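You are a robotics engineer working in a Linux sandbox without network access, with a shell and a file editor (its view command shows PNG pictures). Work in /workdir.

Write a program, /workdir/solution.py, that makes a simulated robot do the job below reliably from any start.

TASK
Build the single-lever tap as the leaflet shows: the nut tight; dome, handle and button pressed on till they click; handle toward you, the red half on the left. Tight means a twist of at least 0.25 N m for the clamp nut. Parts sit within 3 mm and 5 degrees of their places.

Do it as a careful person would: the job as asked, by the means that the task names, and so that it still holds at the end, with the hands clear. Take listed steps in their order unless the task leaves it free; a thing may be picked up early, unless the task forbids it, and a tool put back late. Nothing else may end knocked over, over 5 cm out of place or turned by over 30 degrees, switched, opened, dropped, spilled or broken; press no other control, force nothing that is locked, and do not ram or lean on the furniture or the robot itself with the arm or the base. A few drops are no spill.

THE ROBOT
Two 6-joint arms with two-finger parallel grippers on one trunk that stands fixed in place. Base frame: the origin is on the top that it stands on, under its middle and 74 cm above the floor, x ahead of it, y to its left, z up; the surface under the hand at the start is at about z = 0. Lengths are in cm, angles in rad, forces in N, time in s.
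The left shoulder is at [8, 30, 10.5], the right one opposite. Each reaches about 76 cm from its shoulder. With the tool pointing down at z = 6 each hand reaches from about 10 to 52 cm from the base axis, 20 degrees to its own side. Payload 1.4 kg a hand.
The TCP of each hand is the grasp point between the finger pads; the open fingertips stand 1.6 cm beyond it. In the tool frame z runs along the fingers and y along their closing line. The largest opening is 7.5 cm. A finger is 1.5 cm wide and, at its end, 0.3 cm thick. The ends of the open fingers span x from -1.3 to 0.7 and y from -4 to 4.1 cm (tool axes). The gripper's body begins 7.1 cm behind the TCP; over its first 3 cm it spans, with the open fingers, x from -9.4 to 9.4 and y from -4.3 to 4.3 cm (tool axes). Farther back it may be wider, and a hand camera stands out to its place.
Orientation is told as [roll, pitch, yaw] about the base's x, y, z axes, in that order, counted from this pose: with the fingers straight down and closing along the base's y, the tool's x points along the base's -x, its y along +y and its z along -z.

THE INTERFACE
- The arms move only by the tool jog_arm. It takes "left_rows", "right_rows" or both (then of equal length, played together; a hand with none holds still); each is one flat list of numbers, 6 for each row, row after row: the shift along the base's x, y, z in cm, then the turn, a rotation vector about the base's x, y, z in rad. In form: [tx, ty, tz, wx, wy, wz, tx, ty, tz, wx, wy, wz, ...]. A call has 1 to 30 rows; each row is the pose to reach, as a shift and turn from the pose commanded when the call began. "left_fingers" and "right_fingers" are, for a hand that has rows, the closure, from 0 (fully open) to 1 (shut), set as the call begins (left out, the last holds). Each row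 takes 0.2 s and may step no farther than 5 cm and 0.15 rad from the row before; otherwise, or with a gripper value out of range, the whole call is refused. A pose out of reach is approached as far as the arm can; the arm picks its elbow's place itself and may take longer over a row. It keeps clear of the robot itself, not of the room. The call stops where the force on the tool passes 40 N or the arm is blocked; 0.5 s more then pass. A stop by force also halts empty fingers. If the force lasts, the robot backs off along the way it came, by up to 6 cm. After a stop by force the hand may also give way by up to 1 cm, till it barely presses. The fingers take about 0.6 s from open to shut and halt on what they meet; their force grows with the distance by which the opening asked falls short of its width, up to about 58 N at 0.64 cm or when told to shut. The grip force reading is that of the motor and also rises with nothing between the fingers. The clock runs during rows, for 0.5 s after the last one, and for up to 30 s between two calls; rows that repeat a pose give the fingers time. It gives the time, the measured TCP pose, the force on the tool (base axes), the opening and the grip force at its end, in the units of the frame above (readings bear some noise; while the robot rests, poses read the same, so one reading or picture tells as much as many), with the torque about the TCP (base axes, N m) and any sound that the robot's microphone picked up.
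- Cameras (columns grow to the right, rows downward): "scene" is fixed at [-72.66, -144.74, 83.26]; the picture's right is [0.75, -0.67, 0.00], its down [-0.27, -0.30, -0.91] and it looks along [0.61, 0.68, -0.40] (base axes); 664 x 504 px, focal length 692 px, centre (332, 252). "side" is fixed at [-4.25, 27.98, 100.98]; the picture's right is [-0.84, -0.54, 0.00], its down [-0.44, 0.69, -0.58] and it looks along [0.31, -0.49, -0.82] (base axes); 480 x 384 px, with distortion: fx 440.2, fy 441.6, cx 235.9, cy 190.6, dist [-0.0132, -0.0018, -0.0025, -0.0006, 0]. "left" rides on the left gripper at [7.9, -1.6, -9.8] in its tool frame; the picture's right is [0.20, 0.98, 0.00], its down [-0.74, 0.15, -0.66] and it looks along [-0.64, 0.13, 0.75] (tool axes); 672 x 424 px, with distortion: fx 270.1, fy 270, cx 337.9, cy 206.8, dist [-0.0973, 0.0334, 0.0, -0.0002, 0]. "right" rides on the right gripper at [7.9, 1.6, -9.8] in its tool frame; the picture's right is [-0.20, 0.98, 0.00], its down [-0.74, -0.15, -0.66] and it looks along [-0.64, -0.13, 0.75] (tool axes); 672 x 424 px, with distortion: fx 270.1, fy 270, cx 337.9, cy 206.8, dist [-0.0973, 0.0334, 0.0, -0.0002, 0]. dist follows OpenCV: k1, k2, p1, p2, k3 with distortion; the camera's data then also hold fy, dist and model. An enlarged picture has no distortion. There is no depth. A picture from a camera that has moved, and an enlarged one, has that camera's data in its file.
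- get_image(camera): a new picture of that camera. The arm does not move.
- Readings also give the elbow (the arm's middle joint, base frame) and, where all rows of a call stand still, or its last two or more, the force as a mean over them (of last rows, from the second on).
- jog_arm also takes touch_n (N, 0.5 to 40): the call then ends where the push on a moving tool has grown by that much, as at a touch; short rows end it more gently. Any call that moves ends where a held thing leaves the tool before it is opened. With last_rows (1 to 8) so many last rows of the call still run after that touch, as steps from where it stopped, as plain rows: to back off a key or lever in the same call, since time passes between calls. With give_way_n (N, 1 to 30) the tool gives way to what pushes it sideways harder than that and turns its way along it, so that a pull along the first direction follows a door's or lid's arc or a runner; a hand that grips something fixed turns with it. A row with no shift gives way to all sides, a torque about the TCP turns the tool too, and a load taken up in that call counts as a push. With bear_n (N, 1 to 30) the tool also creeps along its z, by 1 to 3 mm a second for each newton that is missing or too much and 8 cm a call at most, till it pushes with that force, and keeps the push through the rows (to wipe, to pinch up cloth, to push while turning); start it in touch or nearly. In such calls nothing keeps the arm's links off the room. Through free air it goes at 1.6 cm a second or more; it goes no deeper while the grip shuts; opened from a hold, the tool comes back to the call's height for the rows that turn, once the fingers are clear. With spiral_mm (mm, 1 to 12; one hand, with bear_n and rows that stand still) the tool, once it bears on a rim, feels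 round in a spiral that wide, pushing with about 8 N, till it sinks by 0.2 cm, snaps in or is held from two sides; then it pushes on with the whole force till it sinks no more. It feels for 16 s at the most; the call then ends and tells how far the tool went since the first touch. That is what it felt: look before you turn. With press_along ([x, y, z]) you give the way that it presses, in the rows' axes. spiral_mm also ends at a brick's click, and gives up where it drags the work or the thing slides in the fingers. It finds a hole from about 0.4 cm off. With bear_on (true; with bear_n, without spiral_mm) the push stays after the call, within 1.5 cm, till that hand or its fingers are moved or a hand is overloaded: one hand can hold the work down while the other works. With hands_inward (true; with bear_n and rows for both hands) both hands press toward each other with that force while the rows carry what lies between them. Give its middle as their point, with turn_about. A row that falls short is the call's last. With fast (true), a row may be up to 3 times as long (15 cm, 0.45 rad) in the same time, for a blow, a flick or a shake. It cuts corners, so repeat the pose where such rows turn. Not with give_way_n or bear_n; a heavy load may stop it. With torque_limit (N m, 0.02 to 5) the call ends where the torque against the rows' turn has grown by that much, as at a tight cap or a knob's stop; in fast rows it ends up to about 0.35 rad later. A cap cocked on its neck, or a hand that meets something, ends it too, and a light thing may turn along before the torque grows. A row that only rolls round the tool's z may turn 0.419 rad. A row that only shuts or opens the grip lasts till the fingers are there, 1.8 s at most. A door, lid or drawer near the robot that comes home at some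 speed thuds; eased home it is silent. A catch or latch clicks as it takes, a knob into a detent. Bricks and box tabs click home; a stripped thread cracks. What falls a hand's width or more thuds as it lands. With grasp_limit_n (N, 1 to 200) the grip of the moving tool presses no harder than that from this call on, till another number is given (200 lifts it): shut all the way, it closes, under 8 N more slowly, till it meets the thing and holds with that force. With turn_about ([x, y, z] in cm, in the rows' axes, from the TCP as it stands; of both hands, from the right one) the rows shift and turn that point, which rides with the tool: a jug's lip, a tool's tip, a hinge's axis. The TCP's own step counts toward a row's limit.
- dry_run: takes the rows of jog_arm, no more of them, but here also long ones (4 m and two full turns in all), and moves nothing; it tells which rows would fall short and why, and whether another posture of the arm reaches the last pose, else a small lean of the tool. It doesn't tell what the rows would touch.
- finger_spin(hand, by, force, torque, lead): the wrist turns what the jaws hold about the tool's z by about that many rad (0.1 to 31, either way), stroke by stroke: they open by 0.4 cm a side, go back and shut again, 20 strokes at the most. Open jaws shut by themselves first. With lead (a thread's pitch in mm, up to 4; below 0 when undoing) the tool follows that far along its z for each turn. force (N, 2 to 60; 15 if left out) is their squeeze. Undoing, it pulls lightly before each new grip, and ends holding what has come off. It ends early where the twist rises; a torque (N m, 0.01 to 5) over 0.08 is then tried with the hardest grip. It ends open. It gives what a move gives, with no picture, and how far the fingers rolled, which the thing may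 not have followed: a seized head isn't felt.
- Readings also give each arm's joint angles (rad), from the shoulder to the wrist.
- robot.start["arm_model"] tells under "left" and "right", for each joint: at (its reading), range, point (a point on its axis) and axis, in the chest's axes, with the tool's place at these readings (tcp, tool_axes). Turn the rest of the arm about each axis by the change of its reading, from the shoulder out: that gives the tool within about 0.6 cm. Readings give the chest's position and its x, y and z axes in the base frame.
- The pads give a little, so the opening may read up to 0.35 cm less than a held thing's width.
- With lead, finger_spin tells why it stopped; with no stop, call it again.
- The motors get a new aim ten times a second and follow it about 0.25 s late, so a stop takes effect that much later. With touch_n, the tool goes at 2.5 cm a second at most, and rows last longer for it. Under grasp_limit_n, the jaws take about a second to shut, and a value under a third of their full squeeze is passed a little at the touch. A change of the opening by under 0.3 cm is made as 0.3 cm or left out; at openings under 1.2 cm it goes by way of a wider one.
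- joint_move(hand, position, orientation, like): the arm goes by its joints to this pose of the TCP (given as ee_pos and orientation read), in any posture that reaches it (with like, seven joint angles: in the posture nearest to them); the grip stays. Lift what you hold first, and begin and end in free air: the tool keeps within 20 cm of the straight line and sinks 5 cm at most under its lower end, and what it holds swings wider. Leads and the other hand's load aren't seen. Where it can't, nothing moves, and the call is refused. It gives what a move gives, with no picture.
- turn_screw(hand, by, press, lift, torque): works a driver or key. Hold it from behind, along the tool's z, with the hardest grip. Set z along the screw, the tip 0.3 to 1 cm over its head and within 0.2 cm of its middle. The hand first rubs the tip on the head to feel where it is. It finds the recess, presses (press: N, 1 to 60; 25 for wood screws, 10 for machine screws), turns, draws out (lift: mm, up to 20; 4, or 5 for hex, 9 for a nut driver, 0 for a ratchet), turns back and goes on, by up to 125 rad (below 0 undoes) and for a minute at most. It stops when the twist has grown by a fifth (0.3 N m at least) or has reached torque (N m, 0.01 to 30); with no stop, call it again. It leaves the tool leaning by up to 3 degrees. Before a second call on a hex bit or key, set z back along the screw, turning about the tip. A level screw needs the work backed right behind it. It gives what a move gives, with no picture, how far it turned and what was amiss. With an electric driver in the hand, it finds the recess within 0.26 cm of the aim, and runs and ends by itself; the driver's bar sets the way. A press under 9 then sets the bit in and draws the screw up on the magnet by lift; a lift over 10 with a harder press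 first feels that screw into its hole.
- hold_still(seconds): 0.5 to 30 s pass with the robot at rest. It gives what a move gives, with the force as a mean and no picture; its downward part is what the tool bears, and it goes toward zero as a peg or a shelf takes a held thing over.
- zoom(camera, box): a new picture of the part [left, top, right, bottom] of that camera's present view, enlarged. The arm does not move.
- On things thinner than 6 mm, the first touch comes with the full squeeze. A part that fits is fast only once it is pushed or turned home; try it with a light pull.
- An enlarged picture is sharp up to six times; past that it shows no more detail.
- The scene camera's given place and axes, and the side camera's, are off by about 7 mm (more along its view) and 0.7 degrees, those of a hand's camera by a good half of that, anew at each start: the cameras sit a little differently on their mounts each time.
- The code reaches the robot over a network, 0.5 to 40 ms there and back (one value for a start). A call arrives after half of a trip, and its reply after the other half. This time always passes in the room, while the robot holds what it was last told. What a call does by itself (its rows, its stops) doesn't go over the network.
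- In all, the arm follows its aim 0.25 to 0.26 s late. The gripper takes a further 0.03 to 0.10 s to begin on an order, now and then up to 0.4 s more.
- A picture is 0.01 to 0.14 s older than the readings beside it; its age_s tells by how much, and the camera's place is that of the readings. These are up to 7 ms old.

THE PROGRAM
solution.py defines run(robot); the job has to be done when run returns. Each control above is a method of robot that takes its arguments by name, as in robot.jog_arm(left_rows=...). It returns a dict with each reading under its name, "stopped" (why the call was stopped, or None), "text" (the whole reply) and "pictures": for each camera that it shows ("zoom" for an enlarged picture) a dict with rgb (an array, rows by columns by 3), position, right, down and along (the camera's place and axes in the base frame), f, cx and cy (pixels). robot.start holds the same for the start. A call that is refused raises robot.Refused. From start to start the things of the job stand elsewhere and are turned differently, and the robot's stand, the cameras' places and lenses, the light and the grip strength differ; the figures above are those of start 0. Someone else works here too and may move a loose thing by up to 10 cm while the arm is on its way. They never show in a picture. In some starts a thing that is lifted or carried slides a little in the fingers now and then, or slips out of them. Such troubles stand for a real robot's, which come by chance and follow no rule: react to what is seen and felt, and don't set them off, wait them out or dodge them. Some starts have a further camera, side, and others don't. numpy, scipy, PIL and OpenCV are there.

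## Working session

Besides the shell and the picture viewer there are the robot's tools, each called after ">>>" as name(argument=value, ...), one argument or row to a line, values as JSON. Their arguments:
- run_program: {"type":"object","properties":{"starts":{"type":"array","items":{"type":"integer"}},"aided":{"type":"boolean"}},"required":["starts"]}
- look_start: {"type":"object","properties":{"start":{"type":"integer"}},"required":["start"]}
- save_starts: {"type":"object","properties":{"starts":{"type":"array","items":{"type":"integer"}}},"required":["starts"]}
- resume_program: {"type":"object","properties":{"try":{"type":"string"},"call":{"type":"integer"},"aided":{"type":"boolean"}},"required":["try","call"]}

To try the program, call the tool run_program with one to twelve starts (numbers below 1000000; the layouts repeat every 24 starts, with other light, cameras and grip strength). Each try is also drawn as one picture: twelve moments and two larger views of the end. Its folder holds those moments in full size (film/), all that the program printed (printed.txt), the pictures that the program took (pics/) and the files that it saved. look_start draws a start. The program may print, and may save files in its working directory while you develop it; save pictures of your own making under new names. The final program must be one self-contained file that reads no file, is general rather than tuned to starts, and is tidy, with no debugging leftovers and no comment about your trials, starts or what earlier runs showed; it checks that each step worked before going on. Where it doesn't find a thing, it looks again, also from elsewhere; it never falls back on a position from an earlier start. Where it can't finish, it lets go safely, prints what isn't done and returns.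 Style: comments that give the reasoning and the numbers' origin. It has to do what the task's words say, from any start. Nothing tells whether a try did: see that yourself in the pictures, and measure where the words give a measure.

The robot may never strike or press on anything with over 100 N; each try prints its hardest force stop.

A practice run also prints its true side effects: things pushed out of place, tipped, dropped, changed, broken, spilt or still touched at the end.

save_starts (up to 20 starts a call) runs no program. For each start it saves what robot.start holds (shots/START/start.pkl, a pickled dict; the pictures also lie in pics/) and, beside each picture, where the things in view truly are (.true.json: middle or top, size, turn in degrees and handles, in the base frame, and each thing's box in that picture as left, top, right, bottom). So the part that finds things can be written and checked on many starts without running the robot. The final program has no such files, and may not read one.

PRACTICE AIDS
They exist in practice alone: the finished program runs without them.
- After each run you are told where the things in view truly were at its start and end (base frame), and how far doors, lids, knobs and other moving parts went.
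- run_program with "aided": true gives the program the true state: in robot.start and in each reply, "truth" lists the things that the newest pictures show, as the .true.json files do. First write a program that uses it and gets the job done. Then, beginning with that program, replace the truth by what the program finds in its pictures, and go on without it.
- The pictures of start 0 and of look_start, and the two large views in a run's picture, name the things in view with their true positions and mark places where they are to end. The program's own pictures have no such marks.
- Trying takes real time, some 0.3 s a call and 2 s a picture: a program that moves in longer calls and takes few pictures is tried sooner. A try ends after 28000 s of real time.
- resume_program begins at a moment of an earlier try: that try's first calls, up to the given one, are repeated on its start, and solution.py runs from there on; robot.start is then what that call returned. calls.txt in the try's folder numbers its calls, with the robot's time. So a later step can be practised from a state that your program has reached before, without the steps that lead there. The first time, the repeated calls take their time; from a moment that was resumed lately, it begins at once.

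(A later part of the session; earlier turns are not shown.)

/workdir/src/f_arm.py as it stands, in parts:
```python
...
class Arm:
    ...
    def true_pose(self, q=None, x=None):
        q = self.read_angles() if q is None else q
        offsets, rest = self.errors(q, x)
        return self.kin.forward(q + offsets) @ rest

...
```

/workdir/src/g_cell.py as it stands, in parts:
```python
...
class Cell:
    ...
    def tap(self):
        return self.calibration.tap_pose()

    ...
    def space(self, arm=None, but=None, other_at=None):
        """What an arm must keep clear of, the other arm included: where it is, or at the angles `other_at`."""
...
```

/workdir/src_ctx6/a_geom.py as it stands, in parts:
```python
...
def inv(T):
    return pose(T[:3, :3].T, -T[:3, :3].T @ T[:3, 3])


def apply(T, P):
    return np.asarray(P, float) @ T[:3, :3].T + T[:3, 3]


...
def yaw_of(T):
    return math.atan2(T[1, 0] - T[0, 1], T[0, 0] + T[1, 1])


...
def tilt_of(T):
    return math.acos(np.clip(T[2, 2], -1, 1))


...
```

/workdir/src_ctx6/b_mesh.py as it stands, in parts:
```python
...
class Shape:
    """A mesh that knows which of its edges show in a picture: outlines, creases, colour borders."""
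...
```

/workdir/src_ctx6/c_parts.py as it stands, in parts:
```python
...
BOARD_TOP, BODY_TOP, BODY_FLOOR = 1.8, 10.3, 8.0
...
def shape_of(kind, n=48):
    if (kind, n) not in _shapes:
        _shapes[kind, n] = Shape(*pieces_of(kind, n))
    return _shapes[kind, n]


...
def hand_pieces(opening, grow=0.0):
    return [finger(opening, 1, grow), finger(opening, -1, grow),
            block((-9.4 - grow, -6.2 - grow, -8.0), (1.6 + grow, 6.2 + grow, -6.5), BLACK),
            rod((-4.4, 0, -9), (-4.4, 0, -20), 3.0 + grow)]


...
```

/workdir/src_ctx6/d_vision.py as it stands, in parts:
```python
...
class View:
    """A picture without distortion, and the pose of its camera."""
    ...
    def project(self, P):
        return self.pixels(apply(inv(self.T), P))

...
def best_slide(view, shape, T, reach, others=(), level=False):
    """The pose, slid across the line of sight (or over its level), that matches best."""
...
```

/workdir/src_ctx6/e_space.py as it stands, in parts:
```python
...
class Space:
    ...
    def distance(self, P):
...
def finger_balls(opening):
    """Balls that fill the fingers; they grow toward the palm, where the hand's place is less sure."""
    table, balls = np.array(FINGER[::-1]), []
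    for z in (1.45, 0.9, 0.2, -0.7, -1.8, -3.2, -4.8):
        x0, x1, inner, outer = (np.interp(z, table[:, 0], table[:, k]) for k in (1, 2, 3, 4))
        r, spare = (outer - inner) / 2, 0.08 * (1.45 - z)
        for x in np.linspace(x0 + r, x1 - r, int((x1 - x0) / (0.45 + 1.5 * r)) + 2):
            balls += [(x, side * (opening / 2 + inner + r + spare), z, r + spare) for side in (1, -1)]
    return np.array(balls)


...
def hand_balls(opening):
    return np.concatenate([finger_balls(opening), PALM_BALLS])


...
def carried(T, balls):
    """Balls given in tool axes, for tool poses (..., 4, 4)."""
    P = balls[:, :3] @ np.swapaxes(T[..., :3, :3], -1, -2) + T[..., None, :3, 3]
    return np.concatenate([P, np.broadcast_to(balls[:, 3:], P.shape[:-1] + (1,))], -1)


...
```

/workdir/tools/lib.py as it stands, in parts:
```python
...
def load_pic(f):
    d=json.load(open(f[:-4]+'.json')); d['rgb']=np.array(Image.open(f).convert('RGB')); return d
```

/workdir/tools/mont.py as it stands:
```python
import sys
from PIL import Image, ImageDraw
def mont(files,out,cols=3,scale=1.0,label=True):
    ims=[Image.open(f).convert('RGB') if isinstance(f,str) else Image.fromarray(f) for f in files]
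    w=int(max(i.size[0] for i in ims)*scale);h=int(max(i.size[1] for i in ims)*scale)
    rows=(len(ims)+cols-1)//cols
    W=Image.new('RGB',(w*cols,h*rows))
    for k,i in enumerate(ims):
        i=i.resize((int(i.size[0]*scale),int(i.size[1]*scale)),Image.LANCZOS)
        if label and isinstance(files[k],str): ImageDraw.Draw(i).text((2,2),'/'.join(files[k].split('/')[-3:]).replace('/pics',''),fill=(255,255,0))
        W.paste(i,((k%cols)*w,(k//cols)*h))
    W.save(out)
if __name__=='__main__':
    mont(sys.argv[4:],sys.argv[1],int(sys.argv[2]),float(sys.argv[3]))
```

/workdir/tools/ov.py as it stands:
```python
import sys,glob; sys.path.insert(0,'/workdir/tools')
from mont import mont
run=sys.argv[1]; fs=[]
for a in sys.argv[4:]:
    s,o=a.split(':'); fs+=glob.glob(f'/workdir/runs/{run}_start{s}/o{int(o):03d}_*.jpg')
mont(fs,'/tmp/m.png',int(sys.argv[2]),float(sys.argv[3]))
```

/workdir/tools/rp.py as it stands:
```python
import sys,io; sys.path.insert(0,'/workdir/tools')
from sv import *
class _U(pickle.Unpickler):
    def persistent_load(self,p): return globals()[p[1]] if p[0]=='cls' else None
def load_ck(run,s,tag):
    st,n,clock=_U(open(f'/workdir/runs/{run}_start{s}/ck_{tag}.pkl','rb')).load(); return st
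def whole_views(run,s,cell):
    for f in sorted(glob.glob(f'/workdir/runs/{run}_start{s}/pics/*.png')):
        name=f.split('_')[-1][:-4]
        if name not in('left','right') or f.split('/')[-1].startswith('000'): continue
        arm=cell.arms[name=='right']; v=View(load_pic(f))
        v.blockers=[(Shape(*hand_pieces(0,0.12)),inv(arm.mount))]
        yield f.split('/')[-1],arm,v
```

View /workdir/runs/022_start0/o027_042_snapblocked.jpg

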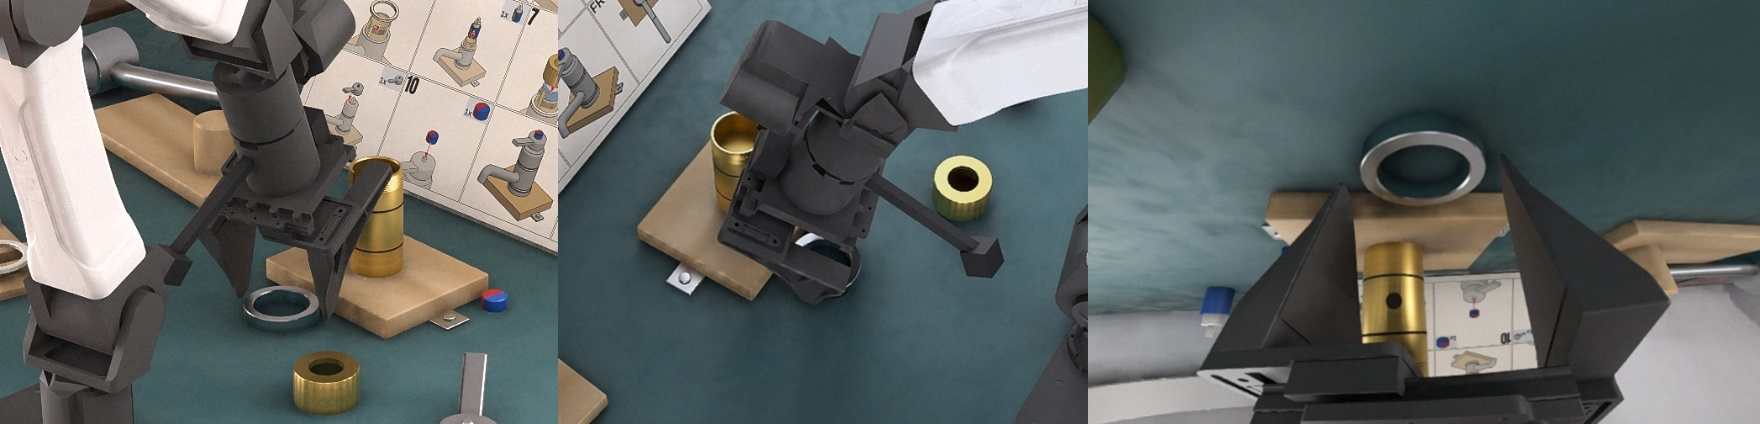

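```bash
cd /workdir && cat > /tmp/a.py <<'EOF'
import sys; sys.path.insert(0,'/workdir/tools')
from rp import *
cell=load_ck('022',0,'p1')['cell']; arm=cell.arms[1]
print(cell.tap[:3,3],yaw_of(cell.tap))
for q in ([0.24,-0.26,2.47,0.57,1.54,-0.07],[0.34,-0.33,2.56,0.5,1.81,0.5]):
    q=np.array(q); T=arm.true_pose(q); print(T[:3,3],tilt_of(-T))
    rim=np.array([cell.tap[:3,3]+(2.1*math.cos(a),2.1*math.sin(a),BODY_TOP) for a in np.arange(12)*math.pi/6])
    print(apply(inv(T),rim).round(1).T)
    b=carried(T,hand_balls(7.5)); d=cell.space(but=[t for t in cell.things if t.kind=='base ring'][0]).distance(b[:,:3])-b[:,3]; k=d.argsort()[:3]; print(d[k],hand_balls(7.5)[k])
EOF
python /tmp/a.py; grep -n "FINGER\b" -A8 src/c_parts.py | head -50; grep -n "def hand_pieces" -A14 src/c_parts.py
```

```text
[ 37.335 -25.633   0.   ] -3.138726732460582
[ 28.342 -24.55    2.287] 0.36698683011680316
[[-12.4 -12.5 -12.  -11.2 -10.1  -9.2  -8.7  -8.6  -9.1 -10.  -11.  -11.9]
 [ -4.5  -3.4  -2.4  -1.8  -1.8  -2.3  -3.2  -4.3  -5.3  -5.8  -5.9  -5.4]
 [ -3.7  -3.7  -3.9  -4.3  -4.7  -5.   -5.2  -5.2  -5.   -4.7  -4.3  -3.9]]
[0.95  1.028 1.287] [[-1.394 -4.106  0.2    0.348]
 [-0.832 -3.986  0.9    0.232]
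 [-0.795 -4.106  0.2    0.348]]
[ 28.13  -24.421   1.775] 0.4857718583260874
[[-14.  -13.5 -12.7 -11.8 -10.9 -10.4 -10.3 -10.8 -11.6 -12.6 -13.4 -13.9]
 [  1.2   2.2   2.8   2.8   2.3   1.4   0.3  -0.7  -1.2  -1.3  -0.8   0.2]
 [ -2.3  -2.5  -3.   -3.5  -3.9  -4.2  -4.2  -3.9  -3.5  -3.   -2.6  -2.3]]
[1.188 1.445 1.485] [[-1.394  4.106  0.2    0.348]
 [-0.832  3.986  0.9    0.232]
 [-2.138  4.279 -0.7    0.478]]
74:FINGER = [(1.6, -0.36, 0.58, 0.02, 0.27), (1.35, -0.62, 0.65, 0.0, 0.3), (0.0, -1.82, 0.65, 0.01, 0.54),
75-          (-1.2, -2.89, 0.67, 0.08, 0.75), (-2.6, -4.16, 0.7, 0.17, 1.31), (-4.0, -5.42, 0.71, 0.25, 1.89),
76-          (-5.4, -7.5, 0.6, 0.32, 2.56), (-6.8, -9.4, 0.6, 0.32, 2.6)]
77:TIP = FINGER[0][0]
78-
79-
80:def finger(opening, side, grow=0.0, count=len(FINGER)):
81-    rings = []
82:    for k, (z, x0, x1, inner, outer) in enumerate(FINGER[:count]):
83-        y0, y1 = sorted((side * (opening / 2 + inner - grow), side * (opening / 2 + outer + grow)))
84-        z += grow * (k == 0)
85-        rings.insert(0, np.array([(x0 - grow, y0, z), (x1 + grow, y0, z), (x1 + grow, y1, z), (x0 - grow, y1, z)]))
86-    ends = [r.mean(0) + 1e-3 * (r - r.mean(0)) for r in (rings[0], rings[-1])]
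87-    return loft([ends[0]] + rings + [ends[1]], [HIDDEN] + [BLACK] * count)
88-
89-
90-def rod(a, b, radius, n=8):
98:def hand_pieces(opening, grow=0.0):
99-    return [finger(opening, 1, grow), finger(opening, -1, grow),
100-            block((-9.4 - grow, -6.2 - grow, -8.0), (1.6 + grow, 6.2 + grow, -6.5), BLACK),
101-            rod((-4.4, 0, -9), (-4.4, 0, -20), 3.0 + grow)]
102-
103-
104-# The camera mast between the arms: foot, then the pole that leans back.
105-MAST = [((0, 0, 0), (0, 0, 9), 4.8), ((0, 0, 9), (-16, 0, 55), 2.2), ((-16, 0, 55), (-14, 0, 80), 2.2)]
```

```bash
cd /workdir && ls runs/022_start0/pics | sed -n 38,50p; cat > /tmp/a.py <<'EOF'
import sys; sys.path.insert(0,'/workdir/tools')
from rp import *
cell=load_ck('022',0,'p1')['cell']; arm=cell.arms[1]
fs=sorted(glob.glob('/workdir/runs/022_start0/pics/*zoom*.png'))
import json
ims=[]
q=np.array([0.24,-0.26,2.47,0.57,1.54,-0.07]); T=arm.true_pose(q)
for f in fs:
    p=load_pic(f)
    if p['position'][2]<60: continue
    v=View(p); fit=best_slide(v,shape_of('tap',24),cell.tap,40)
    d=fit.T[:3,3]-cell.tap[:3,3]; print(f,d,fit.score)
    im=cv2.resize(v.rgb,None,fx=1.6,fy=1.6,interpolation=cv2.INTER_CUBIC); im=(255*(im/255.)**.6).astype(np.uint8)
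    for sh,A,col in ((shape_of('tap',24),cell.tap,(0,255,0)),(Shape(*hand_pieces(7.5)),T,(255,0,255))):
        P=v.project(apply(A,sh.vertices)+d)*1.6+.3
        if col[0]:
            for quad in sh.quads: cv2.polylines(im,[P[quad].astype(np.int32)],True,col,1)
        else:
            for p in P: cv2.circle(im,tuple(p.astype(int)),1,col)
    ims.append(cv2.resize(im,(im.shape[1]*800//im.shape[0],800))[100:750,200:900])
    if len(ims)==2: break
cv2.imwrite('/tmp/m.png',np.hstack(ims)[...,::-1])
EOF
python /tmp/a.py
```

```text
018_zoom.png
019_zoom.json
019_zoom.png
022_right.json
022_right.png
024_right.json
024_right.png
025_zoom.json
025_zoom.png
026_zoom.json
026_zoom.png
027_zoom.json
027_zoom.png
/workdir/runs/022_start0/pics/041_zoom.png [-0.643 -0.814 -2.112] 0.4684475770930654
/workdir/runs/022_start0/pics/042_zoom.png [-0.889  0.425 -0.616] 0.34818358815044437
```

View /tmp/m.png

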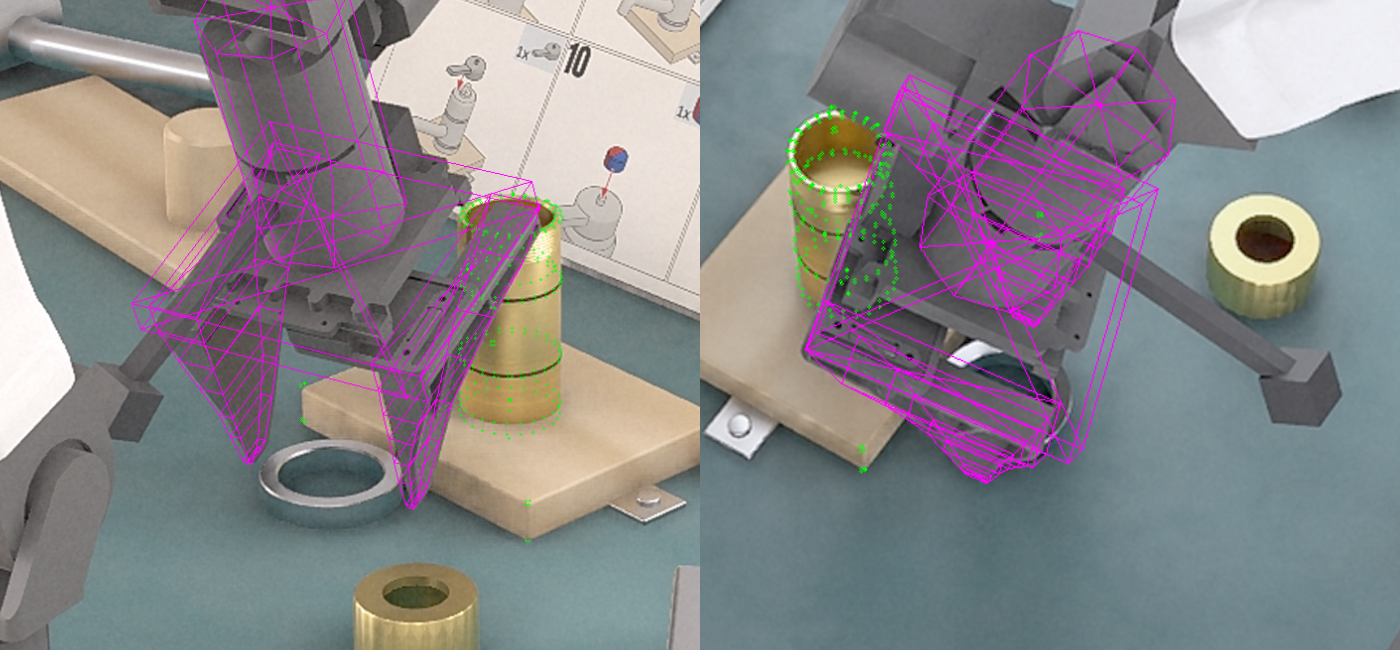

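```bash
cd /workdir && sed -i 's/(-5.4, -7.5, 0.6, 0.32, 2.56), (-6.8, -9.4, 0.6, 0.32, 2.6)\]/(-5.4, -7.8, 0.6, 0.32, 2.56), (-6.5, -9.4, 0.6, 0.32, 2.6)]/' src/c_parts.py && sed -i 's/for z in (1.45, 0.9, 0.2, -0.7, -1.8, -3.2, -4.8):/for z in (1.45, 0.9, 0.2, -0.7, -1.8, -3.2, -4.7, -6.2):/' src/e_space.py && awk '/===== advance spout/,0' runs/019_start0/out.txt | grep -v "offers\|TEXT" | cut -c1-190 | head -60; ls runs/019_start0/film
```

```text
[99 159s] ===== advance spout
[99 159s] plan spout left cost 10.4 VIA lean 1.62 open 3.0 at [44.22 21.  ] target [  9.5  -14.32   2.75  -1.47]
[99 159s] plan spout left cost 10.4 VIA lean 1.62 open 3.0 at [44.22 21.  ] target [  9.5  -14.32   2.75  -1.47]
[101 171s] view spout left [46.36 17.76 15.14] lean 0.32
[102 171s] SCAN left [ 0.27  0.52  1.    1.34  1.35 -0.66] missing [] o57
[103 171s]    fit spout score 0.77 n 189 surprise 4 [-0.72  0.98 -0.29  5.46  0.59  2.12] LOCATE o58
[103 171s] located spout off 1.15 [43.2  22.14  2.18]
[103 171s]    TRUE tap spout [48.3, 15.0, 2.0] yaw 94.0 tilt 90 [-1.7, 5.6]
[103 171s] plan spout left cost 10.5 VIA lean 1.62 open 3.0 at [43.2  22.14] target [  9.5  -14.32   2.75  -1.47]
[103 171s] GRIP spout left cost 10.5 VIA lean 1.62 open 3.0 at [43.2  22.14] target [  9.5  -14.32   2.75  -1.47]
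[105 178s]   steady [-0.03 -0.03  0.01  0.09  0.25 -0.1 ]
[106 178s]    fit spout score 0.84 n 179 surprise 0 [-0.32  0.27  0.08 -0.23 -0.36  1.01] LOCATE o59
[106 178s] located spout off 0.80 [42.91 22.38  2.23]
[106 178s]    TRUE tap spout [48.3, 15.0, 2.0] yaw 94.0 tilt 90 [-1.7, 5.6]
[107 181s]   steady [ 0.01 -0.06  0.08 -0.04 -0.37  0.  ]
[108 181s]    fit spout score 0.82 n 180 surprise 0 [ 0.01 -0.09 -0.08 -2.18 -0.6  -0.44] LOCATE o60
[108 181s] located spout off 0.32 [42.92 22.31  2.17]
[108 181s]    TRUE tap spout [48.3, 15.0, 2.0] yaw 94.0 tilt 90 [-1.7, 5.6]
[109 184s]   steady [ 0.    0.07 -0.2   0.06  0.37  0.04]
[110 186s]   steady [ 0.02 -0.08  0.05  0.01 -0.04 -0.09]
[111 190s]   steady [-0.13  0.07 -0.09  0.01 -0.05  0.02]
[112 192s]   steady [ 0.1  -0.12  0.18 -0.24 -0.09 -0.02]
[113 195s]   steady [-0.02  0.06 -0.07  0.17  0.01 -0.07]
[114 196s] gripped True 2.04 58.0 [ 0.26  0.66  1.36  0.87  1.13 -0.69] [-0.04  0.11 -0.06 -0.19  0.12  0.04]
[115 200s]   steady [-0.18  0.15 -0.81  0.66  1.14 -0.13]
[116 200s]    fit spout score 0.78 n 239 surprise 6 [-0.21  0.19 -0.1  -1.39 -0.25  0.95]  o61
[116 200s]    TRUE tap spout [48.0, 15.2, 8.1] yaw 103.0 tilt 91 [4.2, 12.0]
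[116 200s] PUT_DOWN spout
[118 207s]    fit spout score 0.33 n 260 surprise 16 [-0.21 -0.38  0.6   2.41  0.65  1.95]  o62
[118 207s]    fit spout score 0.21 n 350 surprise 16 [ 0.95 -0.19  1.56 -1.14 -0.51 -2.33]  o63
[118 207s]    TRUE tap spout [14.5, -20.7, 7.0] yaw 17.0 tilt 87 [4.0, 10.0]
[119 210s]   steady [ 0.09  0.59 -0.67  1.84 -0.79  0.09]
[120 213s]   steady [-0.04 -0.02  0.06  0.11 -0.19 -0.13]
[121 216s]   steady [-0.02  0.15  0.05 -0.04 -0.17  0.1 ]
[122 219s]   steady [-0.13  0.06  0.54 -0.34  0.11  0.  ]
[122 219s] LET_GO spout [  9.37 -14.26   3.55]
[125 223s] plan spout left cost 4.7 VIA lean 1.23 open 3.9 at [  9.37 -14.26] target [28.    6.8   0.94 -1.57]
[125 223s] plan spout left cost 4.7 VIA lean 1.23 open 3.9 at [  9.37 -14.26] target [28.    6.8   0.94 -1.57]
[126 228s] view spout left [ 15.79 -14.42  15.95] lean 0.60
[127 228s] SCAN left [ 1.3   0.35  1.3   0.9   1.31 -0.35] missing [] o64
[128 228s]    fit spout score 0.71 n 180 surprise 1 [ 0.64  0.48 -0.45  1.11 -0.92  1.55] LOCATE o65
[128 228s] located spout off 1.38 [  9.84 -13.78   3.12]
[128 228s]    TRUE tap spout [14.3, -21.6, 2.0] yaw 91.0 tilt 90 [-1.7, 5.6]
[128 228s] plan spout right cost 6.1 VIA lean 0.94 open 3.9 at [  9.84 -13.78] target [ 46.4  -46.38   0.94  -2.09]
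[129 237s] SETBACK no place from which to see the spout
[129 237s] plan spout right cost 7.0 VIA lean 0.94 open 3.9 at [  9.84 -13.78] target [ 46.4  -46.38   0.94  -2.09]
[129 237s] plan spout right cost 6.7 VIA lean 0.94 open 3.9 at [  9.84 -13.78] target [ 46.4  -46.38   0.94  -2.09]
[129 237s] SETBACK no place from which to see the spout
[129 237s] plan spout right cost 7.1 VIA lean 0.94 open 3.9 at [  9.84 -13.78] target [ 46.4  -46.38   0.94  -2.09]
[129 237s] plan spout right cost 7.2 VIA lean 0.94 open 3.9 at [  9.84 -13.78] target [ 46.4  -46.38   0.94  -2.09]
[129 237s] SETBACK no place from which to see the spout
[129 237s] plan spout right cost 8.0 VIA lean 0.94 open 3.9 at [  9.84 -13.78] target [ 46.4  -46.38   0.94  -2.09]
[129 237s] plan spout right cost 8.1 VIA lean 1.07 open 3.9 at [  9.84 -13.78] target [ 46.4  -46.38   0.94  -2.09]
[129 237s] SETBACK no place from which to see the spout
[129 237s] plan spout right cost 8.6 VIA lean 0.94 open 3.9 at [  9.84 -13.78] target [ 46.4  -46.38   0.94  -2.09]
[129 237s] plan spout right cost 9.2 VIA lean 0.94 open 3.9 at [  9.84 -13.78] target [ 46.4  -46.38   0.94  -2.09]
[129 237s] SETBACK no place from which to see the spout
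[129 237s] plan spout right cost 8.9 VIA lean 1.07 open 3.9 at [  9.84 -13.78] target [ 46.4  -46.38   0.94  -2.09]
[129 237s] plan spout right cost 9.0 VIA lean 0.94 open 3.9 at [  9.84 -13.78] target [ 46.4  -46.38   0.94  -2.09]
[129 237s] SETBACK no place from which to see the spout
00_0s.png
01_16s.png
02_35s.png
03_48s.png
04_66s.png
05_86s.png
06_103s.png
07_129s.png
08_152s.png
09_175s.png
10_207s.png
11_237s.png
```

View /workdir/runs/019_start0/film.png

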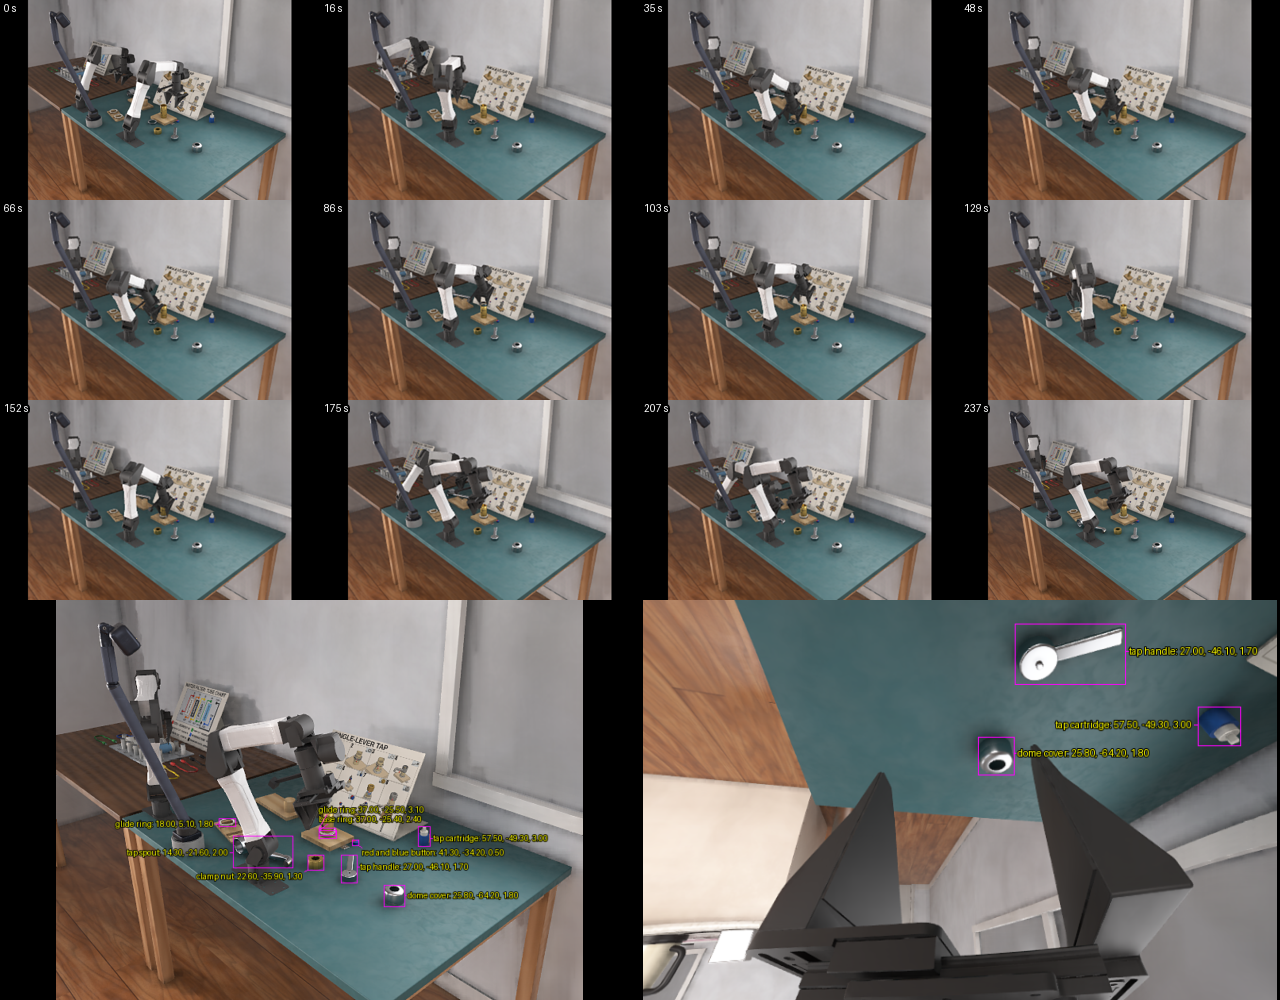

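```bash
cd /workdir && python tools/ov.py 019 3 0.8 0:58 0:59 0:61 0:62 0:63 0:65 && cat src/d_vision.py | sed -n 75,237p
```

```text
        A = inv(self.T) @ T
        front = shape.facing(inv(A)[:3, 3])[shape.edge_faces]
        contour = front[:, 0] != front[:, 1]
        edge = np.nonzero(contour | (front[:, 0] & (shape.creased | shape.painted)))[0]
        ends = apply(A, shape.vertices[shape.edges[edge]])
        ahead = ends[..., 2].min(1) > 1.0
        edge, ends = edge[ahead], ends[ahead]
        uv = self.pixels(ends)
        length = np.minimum(np.linalg.norm(uv[:, 1] - uv[:, 0], axis=1), 3000)
        total = np.concatenate([[0], np.cumsum(length)])
        at = np.arange(spacing / 2, total[-1], spacing)
        k = np.searchsorted(total, at) - 1
        t = ((at - total[k]) / length[k])[:, None]
        C = ends[k, 0] * (1 - t) + ends[k, 1] * t
        keep = ~self.hidden(C, [(shape, A)] + [(other, inv(self.T) @ B) for other, B in others])
        whole = max(keep.sum(), 1)
        if clip:
            keep &= self.inside(self.pixels(C), 3)
            keep[keep] = ~self.hidden(C[keep], self.blockers)
        k, C = k[keep], C[keep]
        e = edge[k]
        d = unit(uv[k, 1] - uv[k, 0])
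        # Normals point away from the face that shows, which is outward at an outline.
        normal = np.stack([-d[:, 1], d[:, 0]], 1) * np.where(front[e, 0], 1, -1)[:, None]
        return dict(P=apply(inv(A), C), uv=self.pixels(C), normal=normal,
                    strong=contour[e] | shape.painted[e], share=len(C) / whole)

    def edge_strength(self, uv, normal, reach):
        """Colour step across each edge point, at offsets of -reach to reach pixels."""
        offsets = np.arange(-2 * reach - 2, 2 * reach + 3) / 2
        along = np.stack([-normal[:, 1], normal[:, 0]], 1)
        line = uv[:, None] + offsets[None, :, None] * normal[:, None]
        colour = sum(self.sample(line + k * along[:, None]) for k in (-1.5, 0, 1.5)) / 3
        step = np.linalg.norm(colour[:, 3:] - colour[:, :-3], axis=2) / 1.5
        return (offsets[3:] + offsets[:-3]) / 2, step


def nearest_edges(view, uv, normal, reach):
    """For each point the offset of the likeliest edge within reach, and how clear it is (0..1)."""
    offsets, step = view.edge_strength(uv, normal, reach)
    peak = (step[:, 1:-1] >= step[:, :-2]) & (step[:, 1:-1] > step[:, 2:])
    # Steps under about 2 grey levels a pixel are grain; over about 12 they are all alike.
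    clear = np.clip((step[:, 1:-1] - 1.5) / (step[:, 1:-1] + 6.0), 0, 1) * peak
    k = (clear * np.exp(-0.5 * (offsets[1:-1] / (0.7 * reach)) ** 2)).argmax(1)
    i = np.arange(len(uv))
    a, b, c = step[i, k], step[i, k + 1], step[i, k + 2]
    return offsets[k + 1] + 0.25 * (a - c) / np.minimum(a - 2 * b + c, -1e-6) * peak[i, k], clear[i, k]


def pixel_jacobian(view, W, normal, pivot):
    """How far world points move along their normals in the picture, for a shift and a turn."""
    C = apply(inv(view.T), W)
    g = np.c_[normal, -(normal * C[:, :2]).sum(1) / C[:, 2]] * (view.f / C[:, 2:]) @ view.T[:3, :3].T
    return np.c_[g, np.cross(W - pivot, g)]


class Fit:
    """A fitted pose, the share of its edges that the picture bears out, and its covariance.

    The surprise is the squared distance from the prior pose, in standard deviations; the share
    tells how much of the shape is in the picture and not hidden.
    """

    def __init__(self, T, score=0.0, count=0, covariance=None):
        self.T, self.score, self.count, self.covariance = T, score, count, covariance
        self.prior, self.surprise, self.share = T, 0.0, 0.0


def spread(shift, tilt, turn=None, axis=UP):
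    """Covariance of a pose: shift in cm, tilt of `axis` and turn about it in rad."""
    C, along = np.zeros((6, 6)), np.outer(axis, axis)
    C[:3, :3] = np.diag(np.broadcast_to(shift, 3) ** 2.0)
    C[3:, 3:] = (np.eye(3) - along) * tilt ** 2 + along * (turn or tilt) ** 2
    return C


def refine(views, shape, T, covariance, reaches=(8, 5, 3, 2), others=(), prior=None):
    """Pulls a shape's edges onto those of the pictures, as far as `covariance` about `prior` allows."""
    prior = T if prior is None else prior
    stiffness = np.linalg.inv(covariance)
    fit = Fit(T)
    for reach in reaches:
        matches = []
        for view in views:
            size = view.f * shape.radius / max(norm(apply(T, shape.middle) - view.eye), shape.radius)
            e = view.edge_points(shape, T, float(np.clip(size / 30, 2, 5)), others)
            if len(e["P"]) >= 8:
                offset, clear = nearest_edges(view, e["uv"], e["normal"], reach)
                matches.append((view, e, e["uv"] + offset[:, None] * e["normal"], clear))
        if not matches:
            return Fit(T)
        for _ in range(4):
            H, g = stiffness.copy(), -stiffness @ gap(T, prior)
            good = total = 0
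            for view, e, found, clear in matches:
                W = apply(T, e["P"])
                miss = ((found - view.project(W)) * e["normal"]).sum(1)
                weight = np.where(e["strong"], 1.0, 0.4)
                good += (weight * np.minimum(clear / 0.4, 1) * (np.abs(miss) < view.tolerance)).sum()
                total += weight.sum()
                # Neighbouring points err together, so each counts as good to 2 pixels only.
                w = weight * clear / (1 + (miss / (0.3 * reach)) ** 2) / 2.0 ** 2
                J = pixel_jacobian(view, W, e["normal"], T[:3, 3])
                H += J.T @ (J * w[:, None])
                g += J.T @ (w * miss)
            T = nudged(T, np.linalg.solve(H, g))
        fit = Fit(T, good / total, sum(len(m[3]) for m in matches), np.linalg.inv(H))
    fit.prior, fit.surprise = prior, float(gap(T, prior) @ stiffness @ gap(T, prior))
    fit.share = matches[0][1]["share"]
    return fit


def edge_responses(view):
    """For 8 directions, how clearly an edge runs across that direction near each pixel."""
    if view._responses is None:
        gx, gy = (cv2.Sobel(view.smooth, cv2.CV_32F, *d, scale=1 / 8) for d in ((1, 0), (0, 1)))
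        xx, xy, yy = (cv2.GaussianBlur((a * b).sum(2), (0, 0), 0.8) for a, b in ((gx, gx), (gx, gy), (gy, gy)))
        size = np.sqrt(xx + yy)
        ridge = size / (cv2.dilate(size, np.ones((3, 3))) + 1e-3)
        clear = np.clip((size - 1.5) / (size + 6.0), 0, 1) * ridge ** 2
        view._responses = []
        for a in np.arange(8) * math.pi / 8:
            agree = ((xx - yy) * math.cos(2 * a) + 2 * xy * math.sin(2 * a)) / (xx + yy + 1e-3)
            response = cv2.dilate(clear * np.maximum(agree, 0) ** 2, np.ones((3, 3)))
            view._responses.append(cv2.GaussianBlur(response, (0, 0), 0.8))
    return view._responses


def slide(view, shape, T, reach, others=(), points=120):
    """Slides the shape's outline over the picture, `reach` pixels each way; gives the score map."""
    size = view.f * shape.radius / max(norm(apply(T, shape.middle) - view.eye), shape.radius)
    e = view.edge_points(shape, T, max(size * 14 / points, 1.5), others, clip=False)
    responses, n = edge_responses(view), 2 * reach + 1
    score = np.zeros((n, n), np.float32)
    bins = np.round(np.arctan2(e["normal"][:, 1], e["normal"][:, 0]) / (math.pi / 8)).astype(int) % 8
    weights = np.where(e["strong"], 1.0, 0.4)
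    for (u, v), k, w in zip((np.round(e["uv"]).astype(int) - reach).tolist(), bins.tolist(), weights.tolist()):
        patch = responses[k][max(v, 0):max(v + n, 0), max(u, 0):max(u + n, 0)]
        top, left = max(-v, 0), max(-u, 0)
        score[top:top + patch.shape[0], left:left + patch.shape[1]] += w * patch
    return score / max(weights.sum(), 1)


def best_slide(view, shape, T, reach, others=(), level=False):
    """The pose, slid across the line of sight (or over its level), that matches best."""
    score = slide(view, shape, T, reach, others)
    v, u = np.unravel_index(score.argmax(), score.shape)
    middle = apply(T, shape.middle)
    uv = view.project(middle) + (u - reach, v - reach)
    to = view.on_level(uv, middle[2]) if level else view.eye + view.rays(uv) * norm(middle - view.eye)
    return Fit(shifted(T, to - middle), float(score[v, u]))


def search(view, shape, poses, covariance, others=(), keep=2):
    """The best fit near any of the guessed poses; each is tried as it is and slid to its best match."""
    distance = norm(apply(poses[0], shape.middle) - view.eye)
    doubt = math.sqrt(covariance[:3, :3].diagonal().max()) * view.f / distance
    slid = [(best_slide(view, shape, T, int(np.clip(2.5 * doubt, 6, 110)), others), T) for T in poses]
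    slid.sort(key=lambda pair: -pair[0].score)
    starts = [(fit.T, prior) for fit, prior in slid[:keep]] + [(slid[0][1],) * 2] * (doubt < 40)
    fits = [refine([view], shape, T, covariance, (10, 7, 5, 3, 2), others, prior) for T, prior in starts]
    # Of two fits that are nearly as good, the one nearer to the guess wins.
    return max(fits, key=lambda fit: fit.score - 0.003 * fit.surprise)
```

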